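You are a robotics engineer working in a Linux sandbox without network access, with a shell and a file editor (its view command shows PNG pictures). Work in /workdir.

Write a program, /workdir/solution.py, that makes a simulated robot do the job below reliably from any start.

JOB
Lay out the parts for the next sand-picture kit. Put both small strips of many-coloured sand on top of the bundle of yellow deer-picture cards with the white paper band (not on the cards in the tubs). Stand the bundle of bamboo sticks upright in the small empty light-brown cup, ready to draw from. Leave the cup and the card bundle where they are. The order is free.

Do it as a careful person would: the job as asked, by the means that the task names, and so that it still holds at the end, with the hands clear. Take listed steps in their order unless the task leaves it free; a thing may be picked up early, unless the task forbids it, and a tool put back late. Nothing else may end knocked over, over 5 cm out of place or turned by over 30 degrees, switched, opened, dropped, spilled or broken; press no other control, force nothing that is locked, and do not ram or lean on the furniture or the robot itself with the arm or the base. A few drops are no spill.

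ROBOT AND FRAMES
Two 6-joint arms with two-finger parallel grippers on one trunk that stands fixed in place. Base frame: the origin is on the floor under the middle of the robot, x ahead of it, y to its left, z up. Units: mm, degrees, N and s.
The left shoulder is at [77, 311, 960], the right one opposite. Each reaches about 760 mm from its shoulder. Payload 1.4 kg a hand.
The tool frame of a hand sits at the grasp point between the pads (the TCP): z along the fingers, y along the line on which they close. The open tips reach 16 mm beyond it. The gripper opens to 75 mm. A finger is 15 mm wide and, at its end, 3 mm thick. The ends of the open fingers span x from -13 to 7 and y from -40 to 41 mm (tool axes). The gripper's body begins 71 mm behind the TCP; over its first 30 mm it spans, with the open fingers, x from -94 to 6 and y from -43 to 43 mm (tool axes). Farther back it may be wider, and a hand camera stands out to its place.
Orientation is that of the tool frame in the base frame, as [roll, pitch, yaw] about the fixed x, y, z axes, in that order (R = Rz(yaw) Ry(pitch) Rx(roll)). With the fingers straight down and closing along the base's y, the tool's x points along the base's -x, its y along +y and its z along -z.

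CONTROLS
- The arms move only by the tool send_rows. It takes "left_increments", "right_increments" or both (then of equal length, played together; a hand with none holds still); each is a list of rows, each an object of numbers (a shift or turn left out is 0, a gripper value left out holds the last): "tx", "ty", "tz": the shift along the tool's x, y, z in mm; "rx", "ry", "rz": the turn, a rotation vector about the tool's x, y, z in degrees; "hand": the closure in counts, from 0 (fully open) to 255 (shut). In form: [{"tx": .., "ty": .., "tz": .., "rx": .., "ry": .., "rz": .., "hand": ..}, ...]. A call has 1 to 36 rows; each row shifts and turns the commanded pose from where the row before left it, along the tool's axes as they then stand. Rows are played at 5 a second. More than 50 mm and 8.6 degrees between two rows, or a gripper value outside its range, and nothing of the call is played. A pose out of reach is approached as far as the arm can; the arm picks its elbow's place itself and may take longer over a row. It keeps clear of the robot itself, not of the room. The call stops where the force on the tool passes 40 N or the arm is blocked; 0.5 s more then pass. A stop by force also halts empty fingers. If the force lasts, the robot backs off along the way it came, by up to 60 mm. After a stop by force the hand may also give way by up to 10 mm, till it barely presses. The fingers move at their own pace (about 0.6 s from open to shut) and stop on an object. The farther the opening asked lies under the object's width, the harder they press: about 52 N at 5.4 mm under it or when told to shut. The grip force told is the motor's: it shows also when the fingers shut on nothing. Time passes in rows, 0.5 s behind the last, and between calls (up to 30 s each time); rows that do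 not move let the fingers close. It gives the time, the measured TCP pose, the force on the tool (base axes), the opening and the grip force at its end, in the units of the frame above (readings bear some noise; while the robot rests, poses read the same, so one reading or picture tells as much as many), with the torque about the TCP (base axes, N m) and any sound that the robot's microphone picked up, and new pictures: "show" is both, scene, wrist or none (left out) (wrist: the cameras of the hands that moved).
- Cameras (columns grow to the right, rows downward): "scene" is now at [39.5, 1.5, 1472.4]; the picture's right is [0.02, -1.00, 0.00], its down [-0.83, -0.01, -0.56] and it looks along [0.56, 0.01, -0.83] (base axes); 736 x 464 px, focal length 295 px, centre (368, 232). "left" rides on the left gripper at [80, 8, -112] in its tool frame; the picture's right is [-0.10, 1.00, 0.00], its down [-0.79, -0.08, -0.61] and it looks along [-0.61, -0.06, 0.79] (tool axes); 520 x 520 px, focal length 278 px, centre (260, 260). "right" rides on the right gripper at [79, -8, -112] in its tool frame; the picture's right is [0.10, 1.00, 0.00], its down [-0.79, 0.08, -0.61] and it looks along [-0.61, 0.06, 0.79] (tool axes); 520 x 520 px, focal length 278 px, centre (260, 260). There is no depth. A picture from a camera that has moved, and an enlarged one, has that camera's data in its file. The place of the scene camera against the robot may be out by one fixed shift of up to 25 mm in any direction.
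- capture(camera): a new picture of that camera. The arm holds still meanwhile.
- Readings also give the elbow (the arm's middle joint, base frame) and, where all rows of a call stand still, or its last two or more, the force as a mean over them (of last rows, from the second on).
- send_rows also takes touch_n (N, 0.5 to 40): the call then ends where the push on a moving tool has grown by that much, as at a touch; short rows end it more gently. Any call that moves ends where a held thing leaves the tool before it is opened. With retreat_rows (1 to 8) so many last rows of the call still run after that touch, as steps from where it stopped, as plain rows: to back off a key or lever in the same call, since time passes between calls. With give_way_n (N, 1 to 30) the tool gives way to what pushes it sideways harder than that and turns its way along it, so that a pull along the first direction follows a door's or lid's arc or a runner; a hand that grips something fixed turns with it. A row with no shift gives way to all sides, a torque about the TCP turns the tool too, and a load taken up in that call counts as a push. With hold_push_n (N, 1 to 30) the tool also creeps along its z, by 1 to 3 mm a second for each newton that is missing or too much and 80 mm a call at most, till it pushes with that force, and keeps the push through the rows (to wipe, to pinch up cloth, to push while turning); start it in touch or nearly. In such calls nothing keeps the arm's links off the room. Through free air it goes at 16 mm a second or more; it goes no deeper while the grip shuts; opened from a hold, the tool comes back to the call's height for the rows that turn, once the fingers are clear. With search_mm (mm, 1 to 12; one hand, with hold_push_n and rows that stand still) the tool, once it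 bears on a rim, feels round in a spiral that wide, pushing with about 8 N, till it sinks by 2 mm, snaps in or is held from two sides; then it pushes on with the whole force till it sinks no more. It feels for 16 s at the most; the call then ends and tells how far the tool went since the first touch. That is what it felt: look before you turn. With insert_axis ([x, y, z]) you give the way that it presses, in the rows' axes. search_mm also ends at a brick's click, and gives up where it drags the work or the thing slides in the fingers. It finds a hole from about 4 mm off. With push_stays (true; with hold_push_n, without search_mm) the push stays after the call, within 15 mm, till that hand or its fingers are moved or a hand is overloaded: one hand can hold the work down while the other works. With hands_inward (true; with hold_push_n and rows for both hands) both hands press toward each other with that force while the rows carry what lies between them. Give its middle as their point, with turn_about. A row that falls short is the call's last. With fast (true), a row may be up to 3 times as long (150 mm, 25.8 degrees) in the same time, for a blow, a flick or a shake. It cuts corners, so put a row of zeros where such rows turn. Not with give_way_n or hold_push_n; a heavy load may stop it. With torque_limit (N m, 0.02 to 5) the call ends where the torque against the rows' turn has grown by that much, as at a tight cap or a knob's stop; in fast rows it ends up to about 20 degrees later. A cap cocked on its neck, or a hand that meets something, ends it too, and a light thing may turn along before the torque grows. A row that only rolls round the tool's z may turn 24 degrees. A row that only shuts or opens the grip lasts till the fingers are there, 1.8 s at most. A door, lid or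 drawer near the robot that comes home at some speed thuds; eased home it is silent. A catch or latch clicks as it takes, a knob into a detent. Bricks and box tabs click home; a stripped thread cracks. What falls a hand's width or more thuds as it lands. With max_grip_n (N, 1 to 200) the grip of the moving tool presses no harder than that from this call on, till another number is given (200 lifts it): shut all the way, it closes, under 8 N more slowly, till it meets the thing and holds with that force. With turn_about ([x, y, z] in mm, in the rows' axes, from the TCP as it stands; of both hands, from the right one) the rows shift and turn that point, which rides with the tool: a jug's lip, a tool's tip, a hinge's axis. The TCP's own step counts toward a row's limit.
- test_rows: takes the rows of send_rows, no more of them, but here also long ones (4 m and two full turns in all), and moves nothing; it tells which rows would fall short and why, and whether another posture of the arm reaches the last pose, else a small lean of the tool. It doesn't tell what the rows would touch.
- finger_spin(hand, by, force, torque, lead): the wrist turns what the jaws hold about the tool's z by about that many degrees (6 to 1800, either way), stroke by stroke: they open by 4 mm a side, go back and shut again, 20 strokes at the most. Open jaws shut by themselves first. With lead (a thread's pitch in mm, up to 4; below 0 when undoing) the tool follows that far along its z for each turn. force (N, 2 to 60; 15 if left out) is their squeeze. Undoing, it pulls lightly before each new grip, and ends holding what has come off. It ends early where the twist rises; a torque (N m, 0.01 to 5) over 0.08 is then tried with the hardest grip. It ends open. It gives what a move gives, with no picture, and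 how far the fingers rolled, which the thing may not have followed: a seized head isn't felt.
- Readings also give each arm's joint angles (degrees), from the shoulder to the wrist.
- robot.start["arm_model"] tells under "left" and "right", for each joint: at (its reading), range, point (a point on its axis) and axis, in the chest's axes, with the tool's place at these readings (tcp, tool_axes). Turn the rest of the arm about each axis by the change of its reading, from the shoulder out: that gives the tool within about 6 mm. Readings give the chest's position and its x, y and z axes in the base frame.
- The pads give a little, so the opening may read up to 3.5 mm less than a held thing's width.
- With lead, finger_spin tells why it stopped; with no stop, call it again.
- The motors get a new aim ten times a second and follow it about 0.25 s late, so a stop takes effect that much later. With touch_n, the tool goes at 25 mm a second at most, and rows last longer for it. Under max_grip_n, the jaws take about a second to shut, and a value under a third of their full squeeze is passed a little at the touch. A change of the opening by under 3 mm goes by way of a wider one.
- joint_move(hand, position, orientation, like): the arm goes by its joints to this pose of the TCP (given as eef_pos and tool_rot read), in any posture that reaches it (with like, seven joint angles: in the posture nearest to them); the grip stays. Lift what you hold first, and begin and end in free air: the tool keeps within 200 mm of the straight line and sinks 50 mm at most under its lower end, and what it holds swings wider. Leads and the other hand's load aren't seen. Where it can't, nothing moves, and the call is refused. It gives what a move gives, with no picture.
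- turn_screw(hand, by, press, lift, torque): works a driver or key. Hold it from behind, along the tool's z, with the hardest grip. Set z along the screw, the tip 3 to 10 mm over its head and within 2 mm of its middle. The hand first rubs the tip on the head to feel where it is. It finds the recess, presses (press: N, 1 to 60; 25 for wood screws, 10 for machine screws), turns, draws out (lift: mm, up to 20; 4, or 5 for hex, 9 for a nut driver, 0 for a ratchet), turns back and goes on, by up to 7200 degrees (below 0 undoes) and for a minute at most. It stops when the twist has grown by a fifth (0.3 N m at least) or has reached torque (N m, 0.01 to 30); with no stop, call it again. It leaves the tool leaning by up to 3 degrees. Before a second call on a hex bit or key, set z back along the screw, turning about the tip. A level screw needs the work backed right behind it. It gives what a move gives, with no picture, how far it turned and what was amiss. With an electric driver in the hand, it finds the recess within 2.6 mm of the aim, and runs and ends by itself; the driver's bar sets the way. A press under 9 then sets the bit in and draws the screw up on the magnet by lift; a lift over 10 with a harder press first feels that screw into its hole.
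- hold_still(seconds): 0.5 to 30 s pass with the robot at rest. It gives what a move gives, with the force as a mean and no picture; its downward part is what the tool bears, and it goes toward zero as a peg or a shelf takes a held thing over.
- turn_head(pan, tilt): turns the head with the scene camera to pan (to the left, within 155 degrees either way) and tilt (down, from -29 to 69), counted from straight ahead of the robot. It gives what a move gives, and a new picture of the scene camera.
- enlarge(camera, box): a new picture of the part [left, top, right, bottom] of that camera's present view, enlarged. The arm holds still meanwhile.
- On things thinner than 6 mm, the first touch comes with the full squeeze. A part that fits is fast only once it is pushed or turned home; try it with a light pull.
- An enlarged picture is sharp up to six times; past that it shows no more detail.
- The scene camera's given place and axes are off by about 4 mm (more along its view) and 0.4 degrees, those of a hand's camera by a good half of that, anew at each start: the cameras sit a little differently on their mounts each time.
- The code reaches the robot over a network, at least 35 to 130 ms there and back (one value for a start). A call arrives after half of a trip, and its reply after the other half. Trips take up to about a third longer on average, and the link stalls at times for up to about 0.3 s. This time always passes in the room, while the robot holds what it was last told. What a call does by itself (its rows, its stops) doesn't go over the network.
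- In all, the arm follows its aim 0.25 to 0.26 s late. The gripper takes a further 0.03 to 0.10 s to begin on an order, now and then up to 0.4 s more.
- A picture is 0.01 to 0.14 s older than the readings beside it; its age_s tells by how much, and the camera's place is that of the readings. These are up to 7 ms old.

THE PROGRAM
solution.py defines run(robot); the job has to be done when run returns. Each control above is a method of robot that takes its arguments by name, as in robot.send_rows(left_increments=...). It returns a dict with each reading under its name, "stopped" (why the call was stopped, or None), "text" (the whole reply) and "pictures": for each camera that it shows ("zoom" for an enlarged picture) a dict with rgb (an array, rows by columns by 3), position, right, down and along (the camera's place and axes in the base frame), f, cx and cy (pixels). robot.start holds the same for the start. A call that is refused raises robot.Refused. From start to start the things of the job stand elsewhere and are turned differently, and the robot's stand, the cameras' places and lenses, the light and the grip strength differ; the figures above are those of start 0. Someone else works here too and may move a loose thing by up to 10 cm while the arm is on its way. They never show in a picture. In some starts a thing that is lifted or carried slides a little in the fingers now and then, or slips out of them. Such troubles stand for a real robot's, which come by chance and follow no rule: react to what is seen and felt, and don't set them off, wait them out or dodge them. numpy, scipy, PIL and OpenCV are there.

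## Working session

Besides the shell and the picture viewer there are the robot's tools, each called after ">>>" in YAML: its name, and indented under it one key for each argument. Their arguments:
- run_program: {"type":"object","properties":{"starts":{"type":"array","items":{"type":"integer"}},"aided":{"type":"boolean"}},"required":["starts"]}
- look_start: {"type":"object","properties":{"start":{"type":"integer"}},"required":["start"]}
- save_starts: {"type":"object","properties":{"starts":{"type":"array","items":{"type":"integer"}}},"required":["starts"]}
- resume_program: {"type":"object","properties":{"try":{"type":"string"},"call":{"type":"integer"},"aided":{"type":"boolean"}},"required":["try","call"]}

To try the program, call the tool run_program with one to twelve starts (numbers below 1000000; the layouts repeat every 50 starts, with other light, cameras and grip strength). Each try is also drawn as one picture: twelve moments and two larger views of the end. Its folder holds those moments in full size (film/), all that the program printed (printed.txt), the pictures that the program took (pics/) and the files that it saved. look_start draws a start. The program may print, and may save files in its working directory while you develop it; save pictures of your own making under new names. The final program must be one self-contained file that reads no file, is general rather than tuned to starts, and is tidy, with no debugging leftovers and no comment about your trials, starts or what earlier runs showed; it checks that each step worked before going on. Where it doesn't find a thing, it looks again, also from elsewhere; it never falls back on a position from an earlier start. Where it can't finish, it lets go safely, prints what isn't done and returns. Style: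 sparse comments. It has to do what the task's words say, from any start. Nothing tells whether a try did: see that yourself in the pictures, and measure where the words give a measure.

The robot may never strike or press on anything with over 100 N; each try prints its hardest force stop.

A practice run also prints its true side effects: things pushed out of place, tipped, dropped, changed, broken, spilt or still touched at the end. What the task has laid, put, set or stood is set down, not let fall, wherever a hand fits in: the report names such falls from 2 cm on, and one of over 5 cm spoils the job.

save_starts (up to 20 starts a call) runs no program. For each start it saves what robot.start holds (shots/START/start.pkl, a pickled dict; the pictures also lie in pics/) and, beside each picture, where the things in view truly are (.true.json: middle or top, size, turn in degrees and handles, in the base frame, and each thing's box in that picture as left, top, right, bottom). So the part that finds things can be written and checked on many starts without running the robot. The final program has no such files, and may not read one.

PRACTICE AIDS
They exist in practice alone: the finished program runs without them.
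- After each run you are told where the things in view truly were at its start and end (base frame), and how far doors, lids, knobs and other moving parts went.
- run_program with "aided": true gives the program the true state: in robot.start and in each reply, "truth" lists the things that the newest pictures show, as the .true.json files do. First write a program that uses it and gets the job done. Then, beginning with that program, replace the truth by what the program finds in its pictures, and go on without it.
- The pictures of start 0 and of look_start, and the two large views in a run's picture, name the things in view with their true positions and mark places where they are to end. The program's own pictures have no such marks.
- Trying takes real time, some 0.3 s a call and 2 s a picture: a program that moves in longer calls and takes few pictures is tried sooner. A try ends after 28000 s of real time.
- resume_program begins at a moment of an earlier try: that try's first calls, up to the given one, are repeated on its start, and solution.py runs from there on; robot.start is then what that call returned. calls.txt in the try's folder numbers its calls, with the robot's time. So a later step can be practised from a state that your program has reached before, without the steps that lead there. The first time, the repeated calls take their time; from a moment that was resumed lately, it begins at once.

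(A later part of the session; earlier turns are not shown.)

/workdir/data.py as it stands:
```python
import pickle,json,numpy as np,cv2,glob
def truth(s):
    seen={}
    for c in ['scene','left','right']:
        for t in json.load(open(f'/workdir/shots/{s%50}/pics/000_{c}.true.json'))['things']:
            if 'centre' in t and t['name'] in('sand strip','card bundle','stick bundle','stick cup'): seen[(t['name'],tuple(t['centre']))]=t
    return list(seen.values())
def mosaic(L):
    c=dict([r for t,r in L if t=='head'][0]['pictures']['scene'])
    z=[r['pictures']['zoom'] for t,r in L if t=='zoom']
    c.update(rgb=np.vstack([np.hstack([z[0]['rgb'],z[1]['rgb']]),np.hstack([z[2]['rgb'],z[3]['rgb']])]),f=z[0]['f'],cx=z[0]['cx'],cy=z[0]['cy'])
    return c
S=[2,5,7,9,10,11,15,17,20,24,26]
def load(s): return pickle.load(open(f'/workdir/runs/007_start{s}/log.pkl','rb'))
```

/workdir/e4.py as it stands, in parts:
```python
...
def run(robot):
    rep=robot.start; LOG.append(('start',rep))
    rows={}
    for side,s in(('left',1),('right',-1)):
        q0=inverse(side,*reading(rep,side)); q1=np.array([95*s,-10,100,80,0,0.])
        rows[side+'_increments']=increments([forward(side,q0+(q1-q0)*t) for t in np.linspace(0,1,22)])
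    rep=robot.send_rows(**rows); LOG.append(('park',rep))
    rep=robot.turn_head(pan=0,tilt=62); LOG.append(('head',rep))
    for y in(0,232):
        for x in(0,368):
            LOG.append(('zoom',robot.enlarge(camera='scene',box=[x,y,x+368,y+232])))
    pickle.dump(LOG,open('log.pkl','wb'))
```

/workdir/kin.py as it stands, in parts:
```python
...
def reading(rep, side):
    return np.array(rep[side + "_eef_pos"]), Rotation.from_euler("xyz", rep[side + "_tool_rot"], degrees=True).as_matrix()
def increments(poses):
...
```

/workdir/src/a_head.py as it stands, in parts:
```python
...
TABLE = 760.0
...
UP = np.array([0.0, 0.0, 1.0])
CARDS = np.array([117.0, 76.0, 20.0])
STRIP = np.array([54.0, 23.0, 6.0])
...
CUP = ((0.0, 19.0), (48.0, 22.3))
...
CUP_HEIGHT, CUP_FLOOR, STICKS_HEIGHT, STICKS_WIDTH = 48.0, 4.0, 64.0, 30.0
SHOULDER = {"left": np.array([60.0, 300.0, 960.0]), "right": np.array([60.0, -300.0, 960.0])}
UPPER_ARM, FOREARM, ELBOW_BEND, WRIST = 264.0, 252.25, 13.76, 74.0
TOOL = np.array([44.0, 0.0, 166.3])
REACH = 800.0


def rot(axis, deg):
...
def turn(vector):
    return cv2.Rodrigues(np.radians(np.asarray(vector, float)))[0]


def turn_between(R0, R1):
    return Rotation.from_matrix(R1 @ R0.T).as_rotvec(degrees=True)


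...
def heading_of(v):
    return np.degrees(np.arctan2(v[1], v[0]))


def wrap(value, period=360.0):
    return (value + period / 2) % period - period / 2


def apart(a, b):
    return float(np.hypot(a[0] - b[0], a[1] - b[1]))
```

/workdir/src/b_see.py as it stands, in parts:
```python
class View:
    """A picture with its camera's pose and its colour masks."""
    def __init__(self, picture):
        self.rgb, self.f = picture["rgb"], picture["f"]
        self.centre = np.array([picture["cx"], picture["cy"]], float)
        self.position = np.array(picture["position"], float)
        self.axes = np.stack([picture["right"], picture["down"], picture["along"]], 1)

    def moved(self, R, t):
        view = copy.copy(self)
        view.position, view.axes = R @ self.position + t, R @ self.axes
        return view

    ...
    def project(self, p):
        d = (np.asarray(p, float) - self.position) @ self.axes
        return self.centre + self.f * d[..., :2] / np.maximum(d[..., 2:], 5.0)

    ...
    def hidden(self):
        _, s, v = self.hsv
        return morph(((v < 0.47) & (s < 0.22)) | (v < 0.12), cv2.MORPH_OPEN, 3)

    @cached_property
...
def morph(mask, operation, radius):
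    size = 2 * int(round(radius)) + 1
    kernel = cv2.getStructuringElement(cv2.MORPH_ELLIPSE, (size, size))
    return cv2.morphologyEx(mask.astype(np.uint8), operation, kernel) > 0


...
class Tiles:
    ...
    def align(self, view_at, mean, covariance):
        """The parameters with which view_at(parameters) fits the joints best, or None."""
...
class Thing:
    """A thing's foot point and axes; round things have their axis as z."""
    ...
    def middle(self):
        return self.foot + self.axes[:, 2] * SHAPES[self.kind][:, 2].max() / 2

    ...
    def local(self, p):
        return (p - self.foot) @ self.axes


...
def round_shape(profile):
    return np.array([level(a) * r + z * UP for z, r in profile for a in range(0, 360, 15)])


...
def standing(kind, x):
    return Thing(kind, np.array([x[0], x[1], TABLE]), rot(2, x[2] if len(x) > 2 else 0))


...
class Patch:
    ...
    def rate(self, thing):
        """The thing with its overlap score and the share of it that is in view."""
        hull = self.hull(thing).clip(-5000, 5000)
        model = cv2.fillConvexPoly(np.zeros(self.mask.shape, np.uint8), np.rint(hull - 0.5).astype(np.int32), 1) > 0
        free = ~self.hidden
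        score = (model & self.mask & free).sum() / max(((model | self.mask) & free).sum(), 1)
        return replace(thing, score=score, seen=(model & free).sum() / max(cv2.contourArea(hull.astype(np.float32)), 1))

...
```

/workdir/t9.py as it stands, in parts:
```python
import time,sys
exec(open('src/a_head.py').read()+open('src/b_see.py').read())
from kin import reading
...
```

```bash
cd /workdir; df -h . | tail -1; python3 - <<'E'
s=open('src/b_see.py').read()
s=s.replace('''        self.axes = np.stack([picture["right"], picture["down"], picture["along"]], 1)
''','''        self.axes = np.stack([picture["right"], picture["down"], picture["along"]], 1)
        self.cover = False
''')
s=s.replace('''        return morph(((v < 0.47) & (s < 0.22)) | (v < 0.12), cv2.MORPH_OPEN, 3)
''','''        return morph(((v < 0.47) & (s < 0.22)) | (v < 0.12), cv2.MORPH_OPEN, 3) | self.cover

    def silhouette(self, points):
        hull = cv2.convexHull(np.rint(self.project(points).clip(-5000, 5000) - 0.5).astype(np.int32))
        return cv2.fillConvexPoly(np.zeros(self.rgb.shape[:2], np.uint8), hull, 1) > 0
''')
s=s.replace('''        hull = self.hull(thing).clip(-5000, 5000)
        model = cv2.fillConvexPoly(np.zeros(self.mask.shape, np.uint8), np.rint(hull - 0.5).astype(np.int32), 1) > 0
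        free = ~self.hidden
''','''        model, free = self.view.silhouette(thing.points), ~self.hidden
        area = cv2.contourArea(self.hull(thing).astype(np.float32))
''').replace("seen=(model & free).sum() / max(cv2.contourArea(hull.astype(np.float32)), 1))","seen=(model & free).sum() / max(area, 1))")
s+='''def camera_shift(view, p, R):
    """How far the hand camera sits from its given place (tool axes), judged by the open fingertips."""
    grey = cv2.GaussianBlur(view.rgb.astype(np.float32).mean(2), (0, 0), 0.7)
    xs, ys = np.arange(-8, 19, 0.1), np.arange(27.5, 50, 0.1)
    x, y = np.meshgrid(xs, ys, indexing="ij")
    tips = []
    for sign in (1, -1):
        uv = view.project(p + np.stack([x, sign * y, np.full(x.shape, TIP)], -1) @ R.T) - 0.5
        image = cv2.remap(grey, uv.astype(np.float32), None, cv2.INTER_LINEAR)
        dark, light = np.percentile(image, [5, 70])
        labels = cv2.connectedComponents((image < (dark + light) / 2).astype(np.uint8))[1]
        if light < 1.8 * dark or not labels[0].any():
            return None
        finger = labels == np.bincount(labels[0][labels[0] > 0]).argmax()
        end = np.nonzero(finger.sum(1) > 10)[0].max(initial=0)
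        band = finger[max(end - 40, 0):end - 15]
        if not 50 < end < len(xs) - 5 or abs(band.sum(1).mean() - 50) > 8:
            return None
        tips.append([xs[end], sign * ys[np.nonzero(band)[1]].mean(), TIP])
    a, b = np.array(tips)
    if abs(a[0] - b[0]) > 1.3:
        return None
    camera = (view.position - p) @ R
    return np.array([5.7, 0, TIP]) - camera - ((a + b) / 2 - camera) * 80.9 / (a[1] - b[1])


'''
open('src/b_see.py','w').write(s)
s=open('src/a_head.py').read()
s=s.replace("REACH = 800.0\n","""TIP = 16.0
OPEN = 75.0
REACH = 800.0
JOINT_RANGE = np.array([[-140, 140], [-80, 112], [30, 170], [-84, 84], [-82, 82], [-112, 112]])
PLATE = np.array([[-150.0, -420.0, 830.0], [150.0, 420.0, 893.0]])
""")
open('src/a_head.py','w').write(s)
E
cat > src/c_arm.py <<'E'
class Setback(Exception):
    """A step did not work out; the job goes on from a fresh look."""


@dataclass
class Pose:
    p: np.ndarray
    R: np.ndarray

    def shifted(self, up=0.0, back=0.0):
        return Pose(self.p + up * UP - back * self.R[:, 2], self.R)

    def carries(self, thing):
        """A thing given in tool axes, in the counter's frame."""
        return replace(thing, foot=self.p + self.R @ thing.foot, axes=self.R @ thing.axes)

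    def grips(self, thing):
        """A thing given in the counter's frame, in tool axes."""
        return replace(thing, foot=(thing.foot - self.p) @ self.R, axes=self.R.T @ thing.axes)


def forward(side, q):
    pitch = q[1] + q[2] + q[3]
    angles = np.radians([q[1], q[1] + q[2] - ELBOW_BEND, pitch])
    links = np.array([UPPER_ARM, FOREARM, WRIST])
    swing = rot(2, q[0])
    R = swing @ rot(1, pitch) @ rot(0, q[4]) @ rot(2, q[5])
    return Pose(SHOULDER[side] + swing @ [20 + links @ np.sin(angles), 0, links @ np.cos(angles)] + R @ TOOL, R)


def inverse(side, pose):
    """Joint angles with the elbow up; out of reach, those of the stretched arm."""
    w = pose.p - pose.R @ TOOL - SHOULDER[side]
    swing = heading_of(w)
    M = rot(2, -swing) @ pose.R
    pitch = np.arctan2(M[0, 2], M[2, 2]) % (2 * np.pi)
    r, z = np.hypot(w[0], w[1]) - 20 - WRIST * np.sin(pitch), w[2] - WRIST * np.cos(pitch)
    bend = np.arccos(np.clip((r * r + z * z - UPPER_ARM ** 2 - FOREARM ** 2) / (2 * UPPER_ARM * FOREARM), -1, 1))
    lift = np.arctan2(r, z) - np.arctan2(FOREARM * np.sin(bend), UPPER_ARM + FOREARM * np.cos(bend))
    q = np.degrees([0, lift, bend, pitch - lift - bend, -np.arcsin(M[1, 2]), np.arctan2(M[1, 0], M[1, 1])])
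    return q + [swing, 0, ELBOW_BEND, -ELBOW_BEND, 0, 0]


def fingertips_at(point, heading, lean):
    """The pose whose lowest fingertip edge is at the point; a positive lean tips the fingers toward heading."""
    R = rot(2, heading) @ rot(1, 180 - lean)
    p = point - R @ [-1.5, 0, TIP - 5]
    p[2] = point[2] - min((R @ [x, 0, TIP])[2] for x in (-7, 5.5))
    return Pose(p, R)


def grid(xs, ys, zs):
    return np.stack(np.meshgrid(xs, ys, zs), -1).reshape(-1, 3).astype(float)


# A finger's back edge and thickness at each tool z, and balls (x, y, z, radius) for the rest of the hand.
FINGER = np.array([[x, y, z] for z, back, thick in ((16, -7, 3), (10, -13, 4), (4, -18, 5), (-4, -25, 7), (-13, -33, 11),
                                                    (-24, -42, 17), (-37, -60, 26), (-48, -96, 27), (-58, -96, 27))
                   for x in np.linspace(back, 6, 2 + (6 - back) // 12) for y in (0, thick)])
BODY = np.vstack([np.c_[grid(np.linspace(-90, 2, 6), np.linspace(-40, 40, 5), [-62, -85]), np.full(60, 10)],
                  np.c_[grid([0, 25, 50, 70], [-8, 8], [-118]), np.full(8, 12)],
                  [[87, -8, -120, 22], [87, 8, -120, 22], [-44, 0, -115, 36], [-44, 0, -166, 62]]])


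def hand_balls(pose, opening, load=None):
    finger = FINGER + [0, opening / 2, 0]
    balls = np.vstack([np.pad(np.vstack([finger, finger * [1, -1, 1]]), ((0, 0), (0, 1))), BODY])
    if load is not None:
        balls = np.vstack([balls, np.pad(load.foot + solid_points(load.kind) @ load.axes.T, ((0, 0), (0, 1)))])
    return pose.p + balls[:, :3] @ pose.R.T, balls[:, 3]


def solid_points(kind):
    if kind == "strip":
        return grid(np.linspace(-0.5, 0.5, 5), [-0.5, 0, 0.5], [0, 1]) * STRIP
    return round_shape(((0, 13), (20, 14), (40, 15.5), (STICKS_HEIGHT, 15.5)))[::3]


def outside(excess):
    return np.linalg.norm(np.maximum(excess, 0), axis=1) + np.minimum(excess.max(1), 0)


def distance_to(thing, points):
    q = thing.local(points)
    if thing.kind in ("cards", "strip"):
        size = CARDS if thing.kind == "cards" else STRIP
        return outside(abs(q - size[2] / 2 * UP) - size / 2)
    radius, height = (CUP[-1][1], CUP_HEIGHT) if thing.kind == "cup" else (STICKS_WIDTH / 2, STICKS_HEIGHT)
    return outside(np.stack([np.hypot(q[:, 0], q[:, 1]) - radius, abs(q[:, 2] - height / 2) - height / 2], 1))


class Scene:
    """What is known to lie on the counter."""
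    CELL, CORNER, CLUTTER_HEIGHT = 3.0, np.array([-100.0, -900.0]), 14.0

    def __init__(self):
        self.cards = self.cup = self.sticks = None
        self.strips = []
        self.clutter = np.full((350, 600), 999.0)

    @property
    def things(self):
        return [t for t in (self.cards, self.cup, self.sticks, *self.strips) if t is not None]

    def map_clutter(self, view):
        """Distances from whatever else is coloured or dark on the counter."""
        rows, columns = np.indices(self.clutter.shape)
        points = np.stack([rows * self.CELL + self.CORNER[0], columns * self.CELL + self.CORNER[1], 0 * rows + TABLE], -1)
        own = sum(view.silhouette(t.middle + (t.points - t.middle) * 1.25) for t in self.things) + view.cover
        _, s, v = view.hsv
        uv = view.project(points).astype(np.float32)
        coloured, dark = (cv2.remap(morph(m & (own == 0), cv2.MORPH_OPEN, 2).astype(np.uint8), uv, None, cv2.INTER_NEAREST) > 0
                          for m in ((s > 0.25) & (v > 0.25), v < 0.3))
        free = ~(coloured | (dark & (points[..., 0] > 280)))
        self.clutter = (cv2.distanceTransform(free.astype(np.uint8), cv2.DIST_L2, 5) - 0.5) * self.CELL

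    def room_at(self, points):
        cells = np.rint((points[..., :2] - self.CORNER) / self.CELL).astype(int).clip(0, np.array(self.clutter.shape) - 1)
        return self.clutter[cells[..., 0], cells[..., 1]]


class Arm:
    """One arm, with a running estimate of how its joints and base differ from their readings."""

    def __init__(self, link, side, scene):
        self.link, self.side, self.scene = link, side, scene
        self.offsets = np.zeros(9)
        self.covariance = np.diag(np.array([2.5] * 6 + [15, 15, 8]) ** 2)
        self.shifts = []
        self.load = None
        self.parked = np.array([95.0 if side == "left" else -95.0, -10, 100, 80, 0, 0])

    def read(self, name):
        return self.link.readings[f"{self.side}_{name}"]

    @property
    def joints(self):
        R = Rotation.from_euler("xyz", self.read("tool_rot"), degrees=True).as_matrix()
        return inverse(self.side, Pose(np.array(self.read("eef_pos")), R))

    @property
    def opening(self):
        return self.read("opening")

    @property
    def pose(self):
        return self.pose_at(self.joints)

    def pose_at(self, q, offsets=None):
        offsets = self.offsets if offsets is None else offsets
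        pose = forward(self.side, q + offsets[:6])
        return Pose(pose.p + offsets[6:], pose.R)

    def solve(self, pose):
        return inverse(self.side, Pose(pose.p - self.offsets[6:], pose.R)) - self.offsets[:6]

    def leeway(self, pose):
        """Degrees left to the nearest joint limit; negative out of reach."""
        q = self.solve(pose)
        bend = q[2] + self.offsets[2] - JOINT_RANGE[2, 0] + 4
        return min((q - JOINT_RANGE[:, 0]).min(), (JOINT_RANGE[:, 1] - q).min(), bend)

    def clearance(self, pose, opening, ignore=(), load=None, floor=False):
        """The hand's distance from everything known; the fingertips may touch the counter unless floor is set."""
        points, radii = hand_balls(pose, opening, load)
        height = points[:, 2] - TABLE
        own = points - self.offsets[6:]
        distances = [outside(abs(own - PLATE.mean(0)) - (PLATE[1] - PLATE[0]) / 2) - 10,
                     np.maximum(self.scene.room_at(points), height - Scene.CLUTTER_HEIGHT),
                     np.where(floor | (np.linalg.norm(points - pose.p, axis=1) > 62), height, 99)]
        distances += [np.maximum(np.hypot(*(own - s)[:, :2].T) - 60, abs(own[:, 2] - 970) - 80) for s in SHOULDER.values()]
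        distances += [distance_to(t, points) for t in self.scene.things if t not in ignore]
        return (np.min(distances, 0) - radii).min()

    def rows(self, path, speed):
        """Increments along a path of joint angles, eased at both ends."""
        dense = np.vstack([np.linspace(a, b, 12, endpoint=False) for a, b in zip(path, path[1:])] + [path[-1]])
        poses = [forward(self.side, q) for q in dense]
        cost = np.cumsum([0] + [max(np.linalg.norm(b.p - a.p) / speed, np.linalg.norm(turn_between(a.R, b.R)) / 7.5) + 1e-9
                                for a, b in zip(poses, poses[1:])])
        count = int(np.ceil(cost[-1]))
        weights = np.r_[0.5, np.ones(count - 1), 0.5] if count > 1 else np.ones(1)
        marks = np.r_[0, np.cumsum(weights)] * cost[-1] / weights.sum()
        poses = [forward(self.side, np.array([np.interp(m, cost, column) for column in dense.T])) for m in marks]
        steps = [[*((b.p - a.p) @ a.R), *(turn_between(a.R, b.R) @ a.R)] for a, b in zip(poses, poses[1:])]
        return [dict(zip(("tx", "ty", "tz", "rx", "ry", "rz"), map(float, step))) for step in steps]

    def send(self, rows, opening=None, **options):
        if opening is not None:
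            rows[0]["hand"] = int(np.clip(round(255 * (1 - opening / OPEN)), 0, 255))
        for i in range(0, len(rows), 36):
            reply = self.link.call("send_rows", **{f"{self.side}_increments": rows[i:i + 36]}, **options)
            if reply["stopped"]:
                break
        return reply

    def check(self, reply):
        if self.load is not None and self.opening < self.held_width - 6:
            self.load = None
            raise Setback("the held thing slipped out of the fingers")
        if reply["stopped"]:
            raise Setback(f"the {self.side} arm was stopped: {reply['stopped']}")

    def line(self, goal, speed=25.0, opening=None, **options):
        start = self.pose
        turning = turn_between(start.R, goal.R)
        between = [Pose(start.p + (goal.p - start.p) * t, turn(turning * t) @ start.R) for t in (0.25, 0.5, 0.75, 1)]
        self.check(self.send(self.rows([self.joints] + [self.solve(p) for p in between], speed), opening, **options))

    def settle(self, goal, across=1.2, vertical=2.0, tries=5):
        """Small corrections, since the soft joints come to rest off their command."""
        for _ in range(tries):
            error = goal.p - self.pose.p
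            if np.hypot(*error[:2]) < across and abs(error[2]) < vertical and np.linalg.norm(turn_between(self.pose.R, goal.R)) < 1.2:
                return True
            self.line(goal)
        return False

    def path_is_clear(self, path, opening, margin):
        ends = [self.clearance(self.pose_at(q), opening, load=self.load, floor=True) for q in (path[0], path[-1])]
        dense = np.vstack([np.linspace(a, b, 2 + int(abs(b - a).max() / 2)) for a, b in zip(path, path[1:])])
        poses = [self.pose_at(q) for q in dense]
        for pose in poses:
            needed = min(margin, *(c - 3 + 0.25 * np.linalg.norm(pose.p - end.p) for c, end in zip(ends, (poses[0], poses[-1]))))
            if self.clearance(pose, opening, load=self.load, floor=True) < needed:
                return False
        return True

    def raised(self, q, height):
        pose = self.pose_at(q)
        for back in (0, 0.5, 1):
            higher = pose.shifted(height * (1 - back / 2), height * back)
            if self.leeway(higher) > 0:
                return self.solve(higher)
        lifted = q - np.array([0, 0.15, 0, 0, 0, 0]) * height
        return lifted.clip(*JOINT_RANGE.T)

    def route(self, goal, opening):
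        start = self.joints
        options = [[]]
        for height in (25, 55, 90, 140):
            a, b = self.raised(start, height), self.raised(goal, height)
            options += [[a, b], [a, self.raised((a + b) / 2, height), b]]
        a, b = self.raised(start, 50), self.raised(goal, 50)
        for lift, bend, wrist in ((20, 85, 65), (0, 90, 60)):
            c, d = (np.array([q[0], lift, bend, wrist, 0, q[5]]) for q in (start, goal))
            options += [[a, c, b], [a, d, b], [a, c, d, b]]
        for margin in (28, 15, 5):
            for via in options:
                if self.path_is_clear([start, *via, goal], opening, margin):
                    return [start, *via, goal]
        raise Setback(f"the {self.side} arm has no clear way")

    def travel(self, goal, opening=None):
        q = self.solve(goal) if isinstance(goal, Pose) else goal
        path = self.route(q, max(self.opening, opening or 0))
        self.check(self.send(self.rows(path, 40.0 if self.load is None else 28.0), opening))
        if np.linalg.norm(self.pose.p - self.pose_at(q).p) > 45:
            raise Setback(f"the {self.side} arm did not get there")

    def park(self):
        if abs(self.joints - self.parked).max() > 12:
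            self.travel(self.parked)

    def look(self):
        """A hand picture, placed by the tile joints; this also corrects the arm's offsets."""
        reply = self.send([{}], show="wrist")
        self.check(reply)
        view, q = View(reply["pictures"][self.side]), self.joints
        read = forward(self.side, q)
        if self.opening > OPEN - 1 and (shift := camera_shift(view, read.p, read.R)) is not None:
            self.shifts.append(shift)
        if self.shifts:
            view.position += read.R @ np.median(self.shifts, 0)
        view.joints

        def view_at(offsets):
            true = self.pose_at(q, offsets)
            R = true.R @ read.R.T
            return view.moved(R, true.p - R @ read.p)

        drift = np.diag(np.array([0.3, 0.4, 0.5, 0.8, 0.4, 0.4, 1, 1, 1]) ** 2)
        result = self.link.tiles.align(view_at, self.offsets, self.covariance + drift)
        if result is not None:
            self.offsets, self.covariance = result
        self.aligned = result is not None
        return view_at(self.offsets)

    def set_opening(self, opening):
        self.send([{}], opening)

    def grip(self, force, low, high):
        self.send([{}], 0, max_grip_n=force)
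        self.send([{}])
        self.held_width = self.opening
        return low < self.opening < high


class Link:
    """The robot, with its latest readings."""

    def __init__(self, robot):
        self.robot, self.readings, self.tiles = robot, dict(robot.start), None

    def call(self, name, **arguments):
        try:
            reply = getattr(self.robot, name)(**arguments)
        except self.robot.Refused as refusal:
            raise Setback(f"{name} was refused: {refusal}") from None
        self.readings.update(reply)
        return reply


E
cat > src/d_plan.py <<'E'
@dataclass(frozen=True)
class Grasp:
    """How a hand takes a strip: turned against the strip's length, leaning, and off its middle."""
    turn: float
    lean: float
    slide: float = 0.0
    skew: float = 0.0
    spare: float = 20.0

    @property
    def width(self):
        return STRIP[0] if self.turn % 180 else STRIP[1]

    @property
    def opening(self):
        return min(self.width + self.spare, OPEN)

    @property
    def cost(self):
        awkward = (self.lean / 22) ** 2 * (3 if self.lean < 0 else 1)
        return awkward + 2.5 * (self.turn % 180 > 0) + abs(self.slide) / 8 + abs(self.skew) / 6 + (20 - self.spare) / 6

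    def pose(self, strip):
        point = strip.foot + strip.axes[:, 0] * self.slide + 0.5 * UP
        return fingertips_at(point, strip.heading + self.turn + self.skew, self.lean)

    def load(self, strip):
        return replace(self, skew=0).pose(strip).grips(strip)


STRIP_GRASPS = sorted(
    (Grasp(turning, lean, slide, skew, spare)
     for turning in (0, 90, 180, 270) for lean in (-25, -18, -10, 0, 8, 15, 21, 27, 32, 36, 40, 43, 46)
     for slide in ((0,) if turning % 180 else (0, -13, 13))
     for skew in ((0, -6, 6) if turning % 180 else (0, -10, 10, -20, 20)) for spare in (20, 12)),
    key=lambda g: g.cost)


def tightness(arm, pose, opening, ignore, lift=16.0, need=2.0):
    """A cost for working at this pose and just above it; infinite if the arm cannot."""
    leeway = min(arm.leeway(p) for p in (pose, pose.shifted(lift), pose.shifted(lift, 40)))
    if leeway < 0:
        return np.inf
    room = min(arm.clearance(p, opening, ignore) for p in (pose, pose.shifted(lift)))
    return np.inf if room < need else max(8 - leeway, 0) / 4 + max(9 - room, 0) / 2


def strip_gap(a, b):
    return min(distance_to(s, t.foot + solid_points("strip") @ t.axes.T).min() for s, t in ((a, b), (b, a)))


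def card_slots(cards):
    """(cost, strip pose) for places on the cards, best first."""
    slots = []
    for angle in range(0, 180, 15):
        reach = abs(rot(2, angle)[:2, :2]) @ STRIP[:2] / 2
        for u in (0, -14, 14, -21, 21, -28, 28, -38, 38):
            for v in (0, -9, 9, -18, 18):
                margin = (CARDS[:2] / 2 - np.abs([u, v]) - reach).min()
                if margin > 3:
                    foot = cards.foot + cards.axes @ [u, v, CARDS[2]]
                    cost = max(11 - margin, 0) / 3 + abs(angle - 90) / 90 + np.hypot(u, v) / 60
                    slots.append((cost, Thing("strip", foot, cards.axes @ rot(2, angle))))
    return sorted(slots, key=lambda slot: slot[0])


def free_slots(scene, strip, another_follows):
    """Slots clear of the strip that lies on the cards, or leaving half of them to the one that follows."""
    lying = [s for s in scene.strips if s is not strip and s.foot[2] > TABLE + 10]
    slots = []
    for cost, slot in card_slots(scene.cards):
        gap = min((strip_gap(slot, s) for s in lying), default=99)
        if another_follows:
            corners = scene.cards.local(slot.points)[:, :2]
            gap = min(gap, 2 * max(corners.min(0).max(), -corners.max(0).min()))
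        if gap > 6:
            slots.append((cost + max(16 - gap, 0) / 4, slot))
    return sorted(slots, key=lambda slot: slot[0])


def pose_for(load, goal):
    """The hand pose that brings a held thing to the goal."""
    R = goal.axes @ load.axes.T
    return Pose(goal.foot - R @ load.foot, R)


def best_lay(arm, load, width, slots, ignore=()):
    """(cost, goal) of the best slot for a held strip, either way round."""
    choice = np.inf, None
    for cost, slot in slots:
        if cost >= choice[0]:
            break
        for half_turn in (0, 180):
            goal = replace(slot, axes=slot.axes @ rot(2, half_turn))
            pose = pose_for(load, goal).shifted(1)
            total = cost + tightness(arm, pose, width + 10, (*ignore, arm.scene.cards), need=1.0)
            if total < choice[0]:
                choice = total, goal
    return choice


def plan_strip(arms, strip, slots):
    """(cost, arm, grasp) for taking the strip so that the same hand can lay it in one of the slots."""
    choice, lays = (np.inf, None, None), {}
    for grasp in STRIP_GRASPS:
        if grasp.cost >= choice[0]:
            break
        for arm in arms:
            ignore = [strip] + [arm.scene.cards] * int(strip.foot[2] > TABLE + 10)
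            cost = grasp.cost + tightness(arm, grasp.pose(strip), grasp.opening, ignore)
            if cost < choice[0]:
                key = arm.side, grasp.width, grasp.lean, grasp.slide * np.cos(np.radians(grasp.turn))
                if key not in lays:
                    lays[key] = best_lay(arm, grasp.load(strip), grasp.width, slots, [strip])[0]
                cost += lays[key] - slots[0][0] + apart(SHOULDER[arm.side], strip.foot) / 1000
                if cost < choice[0]:
                    choice = cost, arm, grasp
    return choice


GRIP_HEIGHT = 49.0


def sticks_grasp(sticks, heading, lean):
    return fingertips_at(sticks.foot + GRIP_HEIGHT * UP, heading, lean)


def headings_around(arm, p):
    """(cost, heading) with the heading straight out from the shoulder first."""
    return [(abs(d) / 60, heading_of(p - SHOULDER[arm.side]) + d) for d in sorted(range(-105, 106, 15), key=abs)]


def upright_at(foot, load, heading):
    """The hand pose that stands the held sticks on that foot point, its fingers closing across heading."""
    axis = load.axes[:, 2]
    across = np.array([0, 1.0, 0]) - axis * axis[1]
    across /= np.linalg.norm(across)
    R = rot(2, heading) @ np.array([np.cross(across, axis), across, axis])
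    return Pose(foot - R @ load.foot, R)


def best_stand(arm, load, foot, ignore):
    """(cost, heading) for lowering the held sticks from over the cup's rim onto the foot point."""
    costs = [(cost + tightness(arm, upright_at(foot, load, heading), STICKS_WIDTH + 14, ignore, lift=CUP_HEIGHT + 10), heading)
             for cost, heading in headings_around(arm, foot)]
    return min(costs)


def plan_sticks(arms, sticks, foot):
    """(cost, arm, heading, lean) for taking the upright sticks so that the same hand can stand them at foot."""
    choice = np.inf, None, None, None
    for lean in (0, 8, -8, 16, -16, 24, 30, 36, 42, 48):
        for arm in arms:
            base = (lean / 25) ** 2 + apart(SHOULDER[arm.side], sticks.foot) / 1000
            if base < choice[0]:
                take, heading = min((cost + tightness(arm, sticks_grasp(sticks, h, lean), 60, [sticks], lift=30, need=4), h)
                                    for cost, h in headings_around(arm, sticks.foot))
                if base + take < choice[0]:
                    load = sticks_grasp(sticks, heading, lean).grips(sticks)
                    cost = base + take + best_stand(arm, load, foot, (sticks, arm.scene.cup))[0]
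                    if cost < choice[0]:
                        choice = cost, arm, heading, lean
    return choice


E
cat > t10.py <<'E'
import time,sys
exec(''.join(open('src/'+f).read() for f in('a_head.py','b_see.py','c_arm.py','d_plan.py')))
from data import truth
np.set_printoptions(precision=1,suppress=True,linewidth=200)
def scene_of(s):
    sc=Scene()
    for t in truth(s):
        x=[*t['centre'][:2],t['yaw']]
        if t['name']=='card bundle': sc.cards=standing('cards',x)
        elif t['name']=='stick cup': sc.cup=standing('cup',x[:2])
        elif t['name']=='stick bundle': sc.sticks=standing('sticks',x[:2])
        else: sc.strips.append(standing('strip',x))
    return sc
if __name__=='__main__':
  for s in range(30):
    sc=scene_of(s); arms=[Arm(None,h,sc) for h in('left','right')]; t0=time.time(); txt=[]
    c,arm,h,l=plan_sticks(arms,sc.sticks,sc.cup.foot+4*UP); txt.append(f'sticks {c:.1f} {arm and arm.side[0]} {l}')
    for i in(0,1):
        st=sc.strips[i]; slots=free_slots(sc,st,i==0); c,arm,g=plan_strip(arms,st,slots)
        if arm is None: txt.append('NONE'); continue
        cc,goal=best_lay(arm,g.load(st),g.width,slots,[st]); sc.strips[i]=goal
        txt.append(f'{c:.1f} {arm.side[0]} w{g.width:.0f} lean{g.lean} sl{g.slide} sk{g.skew} sp{g.spare} at {sc.cards.local(goal.foot)[:2].round()} {wrap(goal.heading-sc.cards.heading,180):.0f}')
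    print(s,' | '.join(txt),f'{time.time()-t0:.1f}s')
E
python3 t10.py
```

```text
/dev/vda        252G  1.8G   80G   3% /
0 sticks 0.8 r 16 | 3.9 l w23 lean40 sl0 sk0 sp20 at [-21.   0.] -90 | 3.7 l w23 lean36 sl0 sk0 sp20 at [21. -0.] -90 0.4s
1 sticks 0.5 l 8 | 0.3 l w23 lean0 sl0 sk0 sp20 at [21. -0.] 90 | 6.8 l w54 lean-18 sl0 sk0 sp20 at [-14.   0.] 90 2.6s
2 sticks 0.3 r 0 | 0.9 l w23 lean15 sl0 sk0 sp20 at [-21.  -0.] -90 | 2.1 r w23 lean27 sl0 sk0 sp20 at [21.  0.] -90 0.2s
3 sticks 0.5 r 8 | 0.4 l w23 lean0 sl0 sk0 sp20 at [-21.   0.] 90 | 2.1 l w23 lean27 sl0 sk0 sp20 at [21. -0.] 90 0.3s
4 sticks 0.4 r 0 | 0.4 l w23 lean0 sl0 sk0 sp20 at [-21.  -0.] -90 | 5.8 r w54 lean36 sl0 sk0 sp20 at [21.  0.] -90 0.5s
5 sticks 1.4 r 24 | 3.0 l w23 lean-10 sl13 sk0 sp20 at [28. -0.] -90 | 3.3 l w23 lean-18 sl0 sk0 sp20 at [-14.  -0.] -90 3.4s
6 sticks 0.3 r 0 | 0.6 l w23 lean8 sl0 sk0 sp20 at [-21.  -0.] -90 | 5.0 l w23 lean46 sl0 sk0 sp20 at [21.  0.] -90 0.3s
7 sticks 0.8 r 16 | 3.9 l w23 lean40 sl0 sk0 sp20 at [-21.   0.] -90 | 1.5 r w23 lean21 sl0 sk0 sp20 at [21. -0.] -90 0.3s
8 sticks 0.3 r 0 | 1.0 l w23 lean15 sl0 sk0 sp20 at [-21.  -0.] -90 | 0.5 r w23 lean0 sl0 sk0 sp20 at [21.  0.] -90 0.1s
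9 sticks 0.3 r 0 | 0.4 l w23 lean0 sl0 sk0 sp20 at [-21.  -0.] 90 | 2.9 r w23 lean8 sl0 sk0 sp20 at [28.  0.] 60 0.4s
10 sticks 0.3 r 0 | 0.5 l w23 lean0 sl0 sk0 sp20 at [-21.   0.] -90 | 2.7 r w23 lean32 sl0 sk0 sp20 at [21. -0.] 90 0.2s
11 sticks 0.7 r 16 | 0.4 l w23 lean0 sl0 sk0 sp20 at [-21.   0.] 90 | 0.4 l w23 lean0 sl0 sk0 sp20 at [21. -0.] 90 0.2s
12 sticks 0.3 r 0 | 0.9 l w23 lean-10 sl0 sk0 sp20 at [-21.  -0.] -90 | 2.0 l w23 lean-10 sl0 sk0 sp20 at [21.  0.] -90 0.5s
13 sticks 0.4 r 0 | 0.5 l w23 lean0 sl0 sk0 sp20 at [-21.   0.] -90 | 4.0 r w54 lean21 sl0 sk0 sp20 at [21. -0.] -90 0.3s
14 sticks 0.5 r 8 | 2.7 l w23 lean32 sl0 sk0 sp20 at [-21.  -0.] -90 | 6.7 l w23 lean46 sl0 sk10 sp20 at [21.  0.] -90 0.4s
15 sticks 0.4 r 0 | 5.6 l w23 lean40 sl0 sk10 sp20 at [-21.   0.] -90 | 4.5 l w23 lean43 sl0 sk0 sp20 at [21. -0.] -90 0.5s
16 sticks 0.7 r 8 | 0.6 l w23 lean8 sl0 sk0 sp20 at [-21.   0.] -90 | 4.6 l w54 lean27 sl0 sk0 sp20 at [21. -0.] 90 0.3s
17 sticks 0.8 r 16 | 4.0 l w54 lean21 sl0 sk0 sp20 at [-21.   0.] 90 | 7.6 l w23 lean46 sl-13 sk0 sp20 at [28.  0.] -75 0.6s
18 sticks 0.3 r 0 | 1.0 l w23 lean15 sl0 sk0 sp20 at [-21.   0.] 90 | 1.0 r w23 lean15 sl0 sk0 sp20 at [21. -0.] 90 0.1s
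19 sticks 0.5 r 8 | 0.6 l w23 lean8 sl0 sk0 sp20 at [-21.  -0.] 90 | 2.1 r w23 lean27 sl0 sk0 sp20 at [21.  0.] 90 0.2s
20 sticks 0.4 r 0 | 6.4 l w23 lean46 sl0 sk0 sp20 at [-21.  -0.] -90 | 0.5 r w23 lean0 sl0 sk0 sp20 at [21.  0.] -90 0.4s
21 sticks 0.3 r 0 | 1.5 l w23 lean21 sl0 sk0 sp20 at [21. -0.] -90 | 2.7 r w23 lean32 sl0 sk0 sp20 at [-21.   0.] -90 0.1s
22 sticks 0.3 r 0 | 3.3 l w23 lean36 sl0 sk0 sp20 at [-21.   0.] -90 | 8.5 l w54 lean46 sl0 sk-6 sp20 at [21. -0.] -90 0.5s
23 sticks 0.5 r 8 | 5.8 l w54 lean36 sl0 sk0 sp20 at [-21.  -0.] -90 | 3.3 l w23 lean36 sl0 sk0 sp20 at [21.  0.] 90 0.4s
24 sticks 0.3 r -8 | 0.3 l w23 lean0 sl0 sk0 sp20 at [-21.  -0.] -90 | 0.4 l w23 lean0 sl0 sk0 sp20 at [21.  0.] -90 0.2s
25 sticks 0.4 r 0 | 0.4 l w23 lean0 sl0 sk0 sp20 at [-21.   0.] -90 | 1.1 l w23 lean-10 sl0 sk0 sp20 at [21. -0.] -90 0.2s
26 sticks 1.9 r 30 | 0.4 l w23 lean0 sl0 sk0 sp20 at [-21.   0.] -90 | 4.0 l w54 lean21 sl0 sk0 sp20 at [21. -0.] -90 0.3s
27 sticks 0.5 r 8 | 0.4 l w23 lean0 sl0 sk0 sp20 at [-21.   0.] -90 | 1.5 l w23 lean21 sl0 sk0 sp20 at [21. -0.] -90 0.1s
28 sticks 0.4 r 0 | 0.5 l w23 lean0 sl0 sk0 sp20 at [-21.  -0.] -90 | 1.1 l w23 lean-10 sl0 sk0 sp20 at [21.  0.] -90 0.2s
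29 sticks 0.8 r 16 | 1.9 l w23 lean0 sl0 sk0 sp20 at [-21.  -0.] 90 | 4.0 l w54 lean21 sl0 sk0 sp20 at [21.  0.] 90 0.4s
```

```bash
cd /workdir; ls; wc -l src/*; cat src/a_head.py
```

```text
base.py
data.py
e1.py
e2.py
e3.py
e4.py
kin.py
mm.py
mont.py
pics
runs
shots
solution.py
src
start0
t1.py
t10.py
t2.py
t3.py
t4.py
t5.py
t6.py
t7.py
t8.py
t9.py
tbl.py
v
vis0.py
   69 src/a_head.py
  436 src/b_see.py
  313 src/c_arm.py
  165 src/d_plan.py
  983 total
"""Lay out a sand-picture kit: both sand strips onto the card bundle, the stick bundle into the cup.

All places are kept in a frame tied to the counter's tile joints. Every hand picture is aligned
to these joints, which tells where the hand truly is. Units: mm and degrees.
"""
import copy
from dataclasses import dataclass, replace
from functools import cached_property

import cv2
import numpy as np
from scipy.optimize import least_squares
from scipy.spatial import cKDTree
from scipy.spatial.transform import Rotation

TABLE = 760.0
TILE = np.array([238.3, 228.6])
UP = np.array([0.0, 0.0, 1.0])
CARDS = np.array([117.0, 76.0, 20.0])
STRIP = np.array([54.0, 23.0, 6.0])
POD_PITCH = 13.1
# Round things as (height, radius) pairs.
CUP = ((0.0, 19.0), (48.0, 22.3))
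STICKS = ((4.0, 10.3), (42.0, 13.3), (54.0, 13.9))
CUP_HEIGHT, CUP_FLOOR, STICKS_HEIGHT, STICKS_WIDTH = 48.0, 4.0, 64.0, 30.0

SHOULDER = {"left": np.array([60.0, 300.0, 960.0]), "right": np.array([60.0, -300.0, 960.0])}
UPPER_ARM, FOREARM, ELBOW_BEND, WRIST = 264.0, 252.25, 13.76, 74.0
TOOL = np.array([44.0, 0.0, 166.3])
TIP = 16.0
OPEN = 75.0
REACH = 800.0
JOINT_RANGE = np.array([[-140, 140], [-80, 112], [30, 170], [-84, 84], [-82, 82], [-112, 112]])
PLATE = np.array([[-150.0, -420.0, 830.0], [150.0, 420.0, 893.0]])


def rot(axis, deg):
    c, s = np.cos(np.radians(deg)), np.sin(np.radians(deg))
    i, j = (axis + 1) % 3, (axis + 2) % 3
    R = np.eye(3)
    R[i, i] = R[j, j] = c
    R[j, i], R[i, j] = s, -s
    return R


def turn(vector):
    return cv2.Rodrigues(np.radians(np.asarray(vector, float)))[0]


def turn_between(R0, R1):
    return Rotation.from_matrix(R1 @ R0.T).as_rotvec(degrees=True)


def level(heading):
    return np.array([np.cos(np.radians(heading)), np.sin(np.radians(heading)), 0.0])


def heading_of(v):
    return np.degrees(np.arctan2(v[1], v[0]))


def wrap(value, period=360.0):
    return (value + period / 2) % period - period / 2


def apart(a, b):
    return float(np.hypot(a[0] - b[0], a[1] - b[1]))
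```

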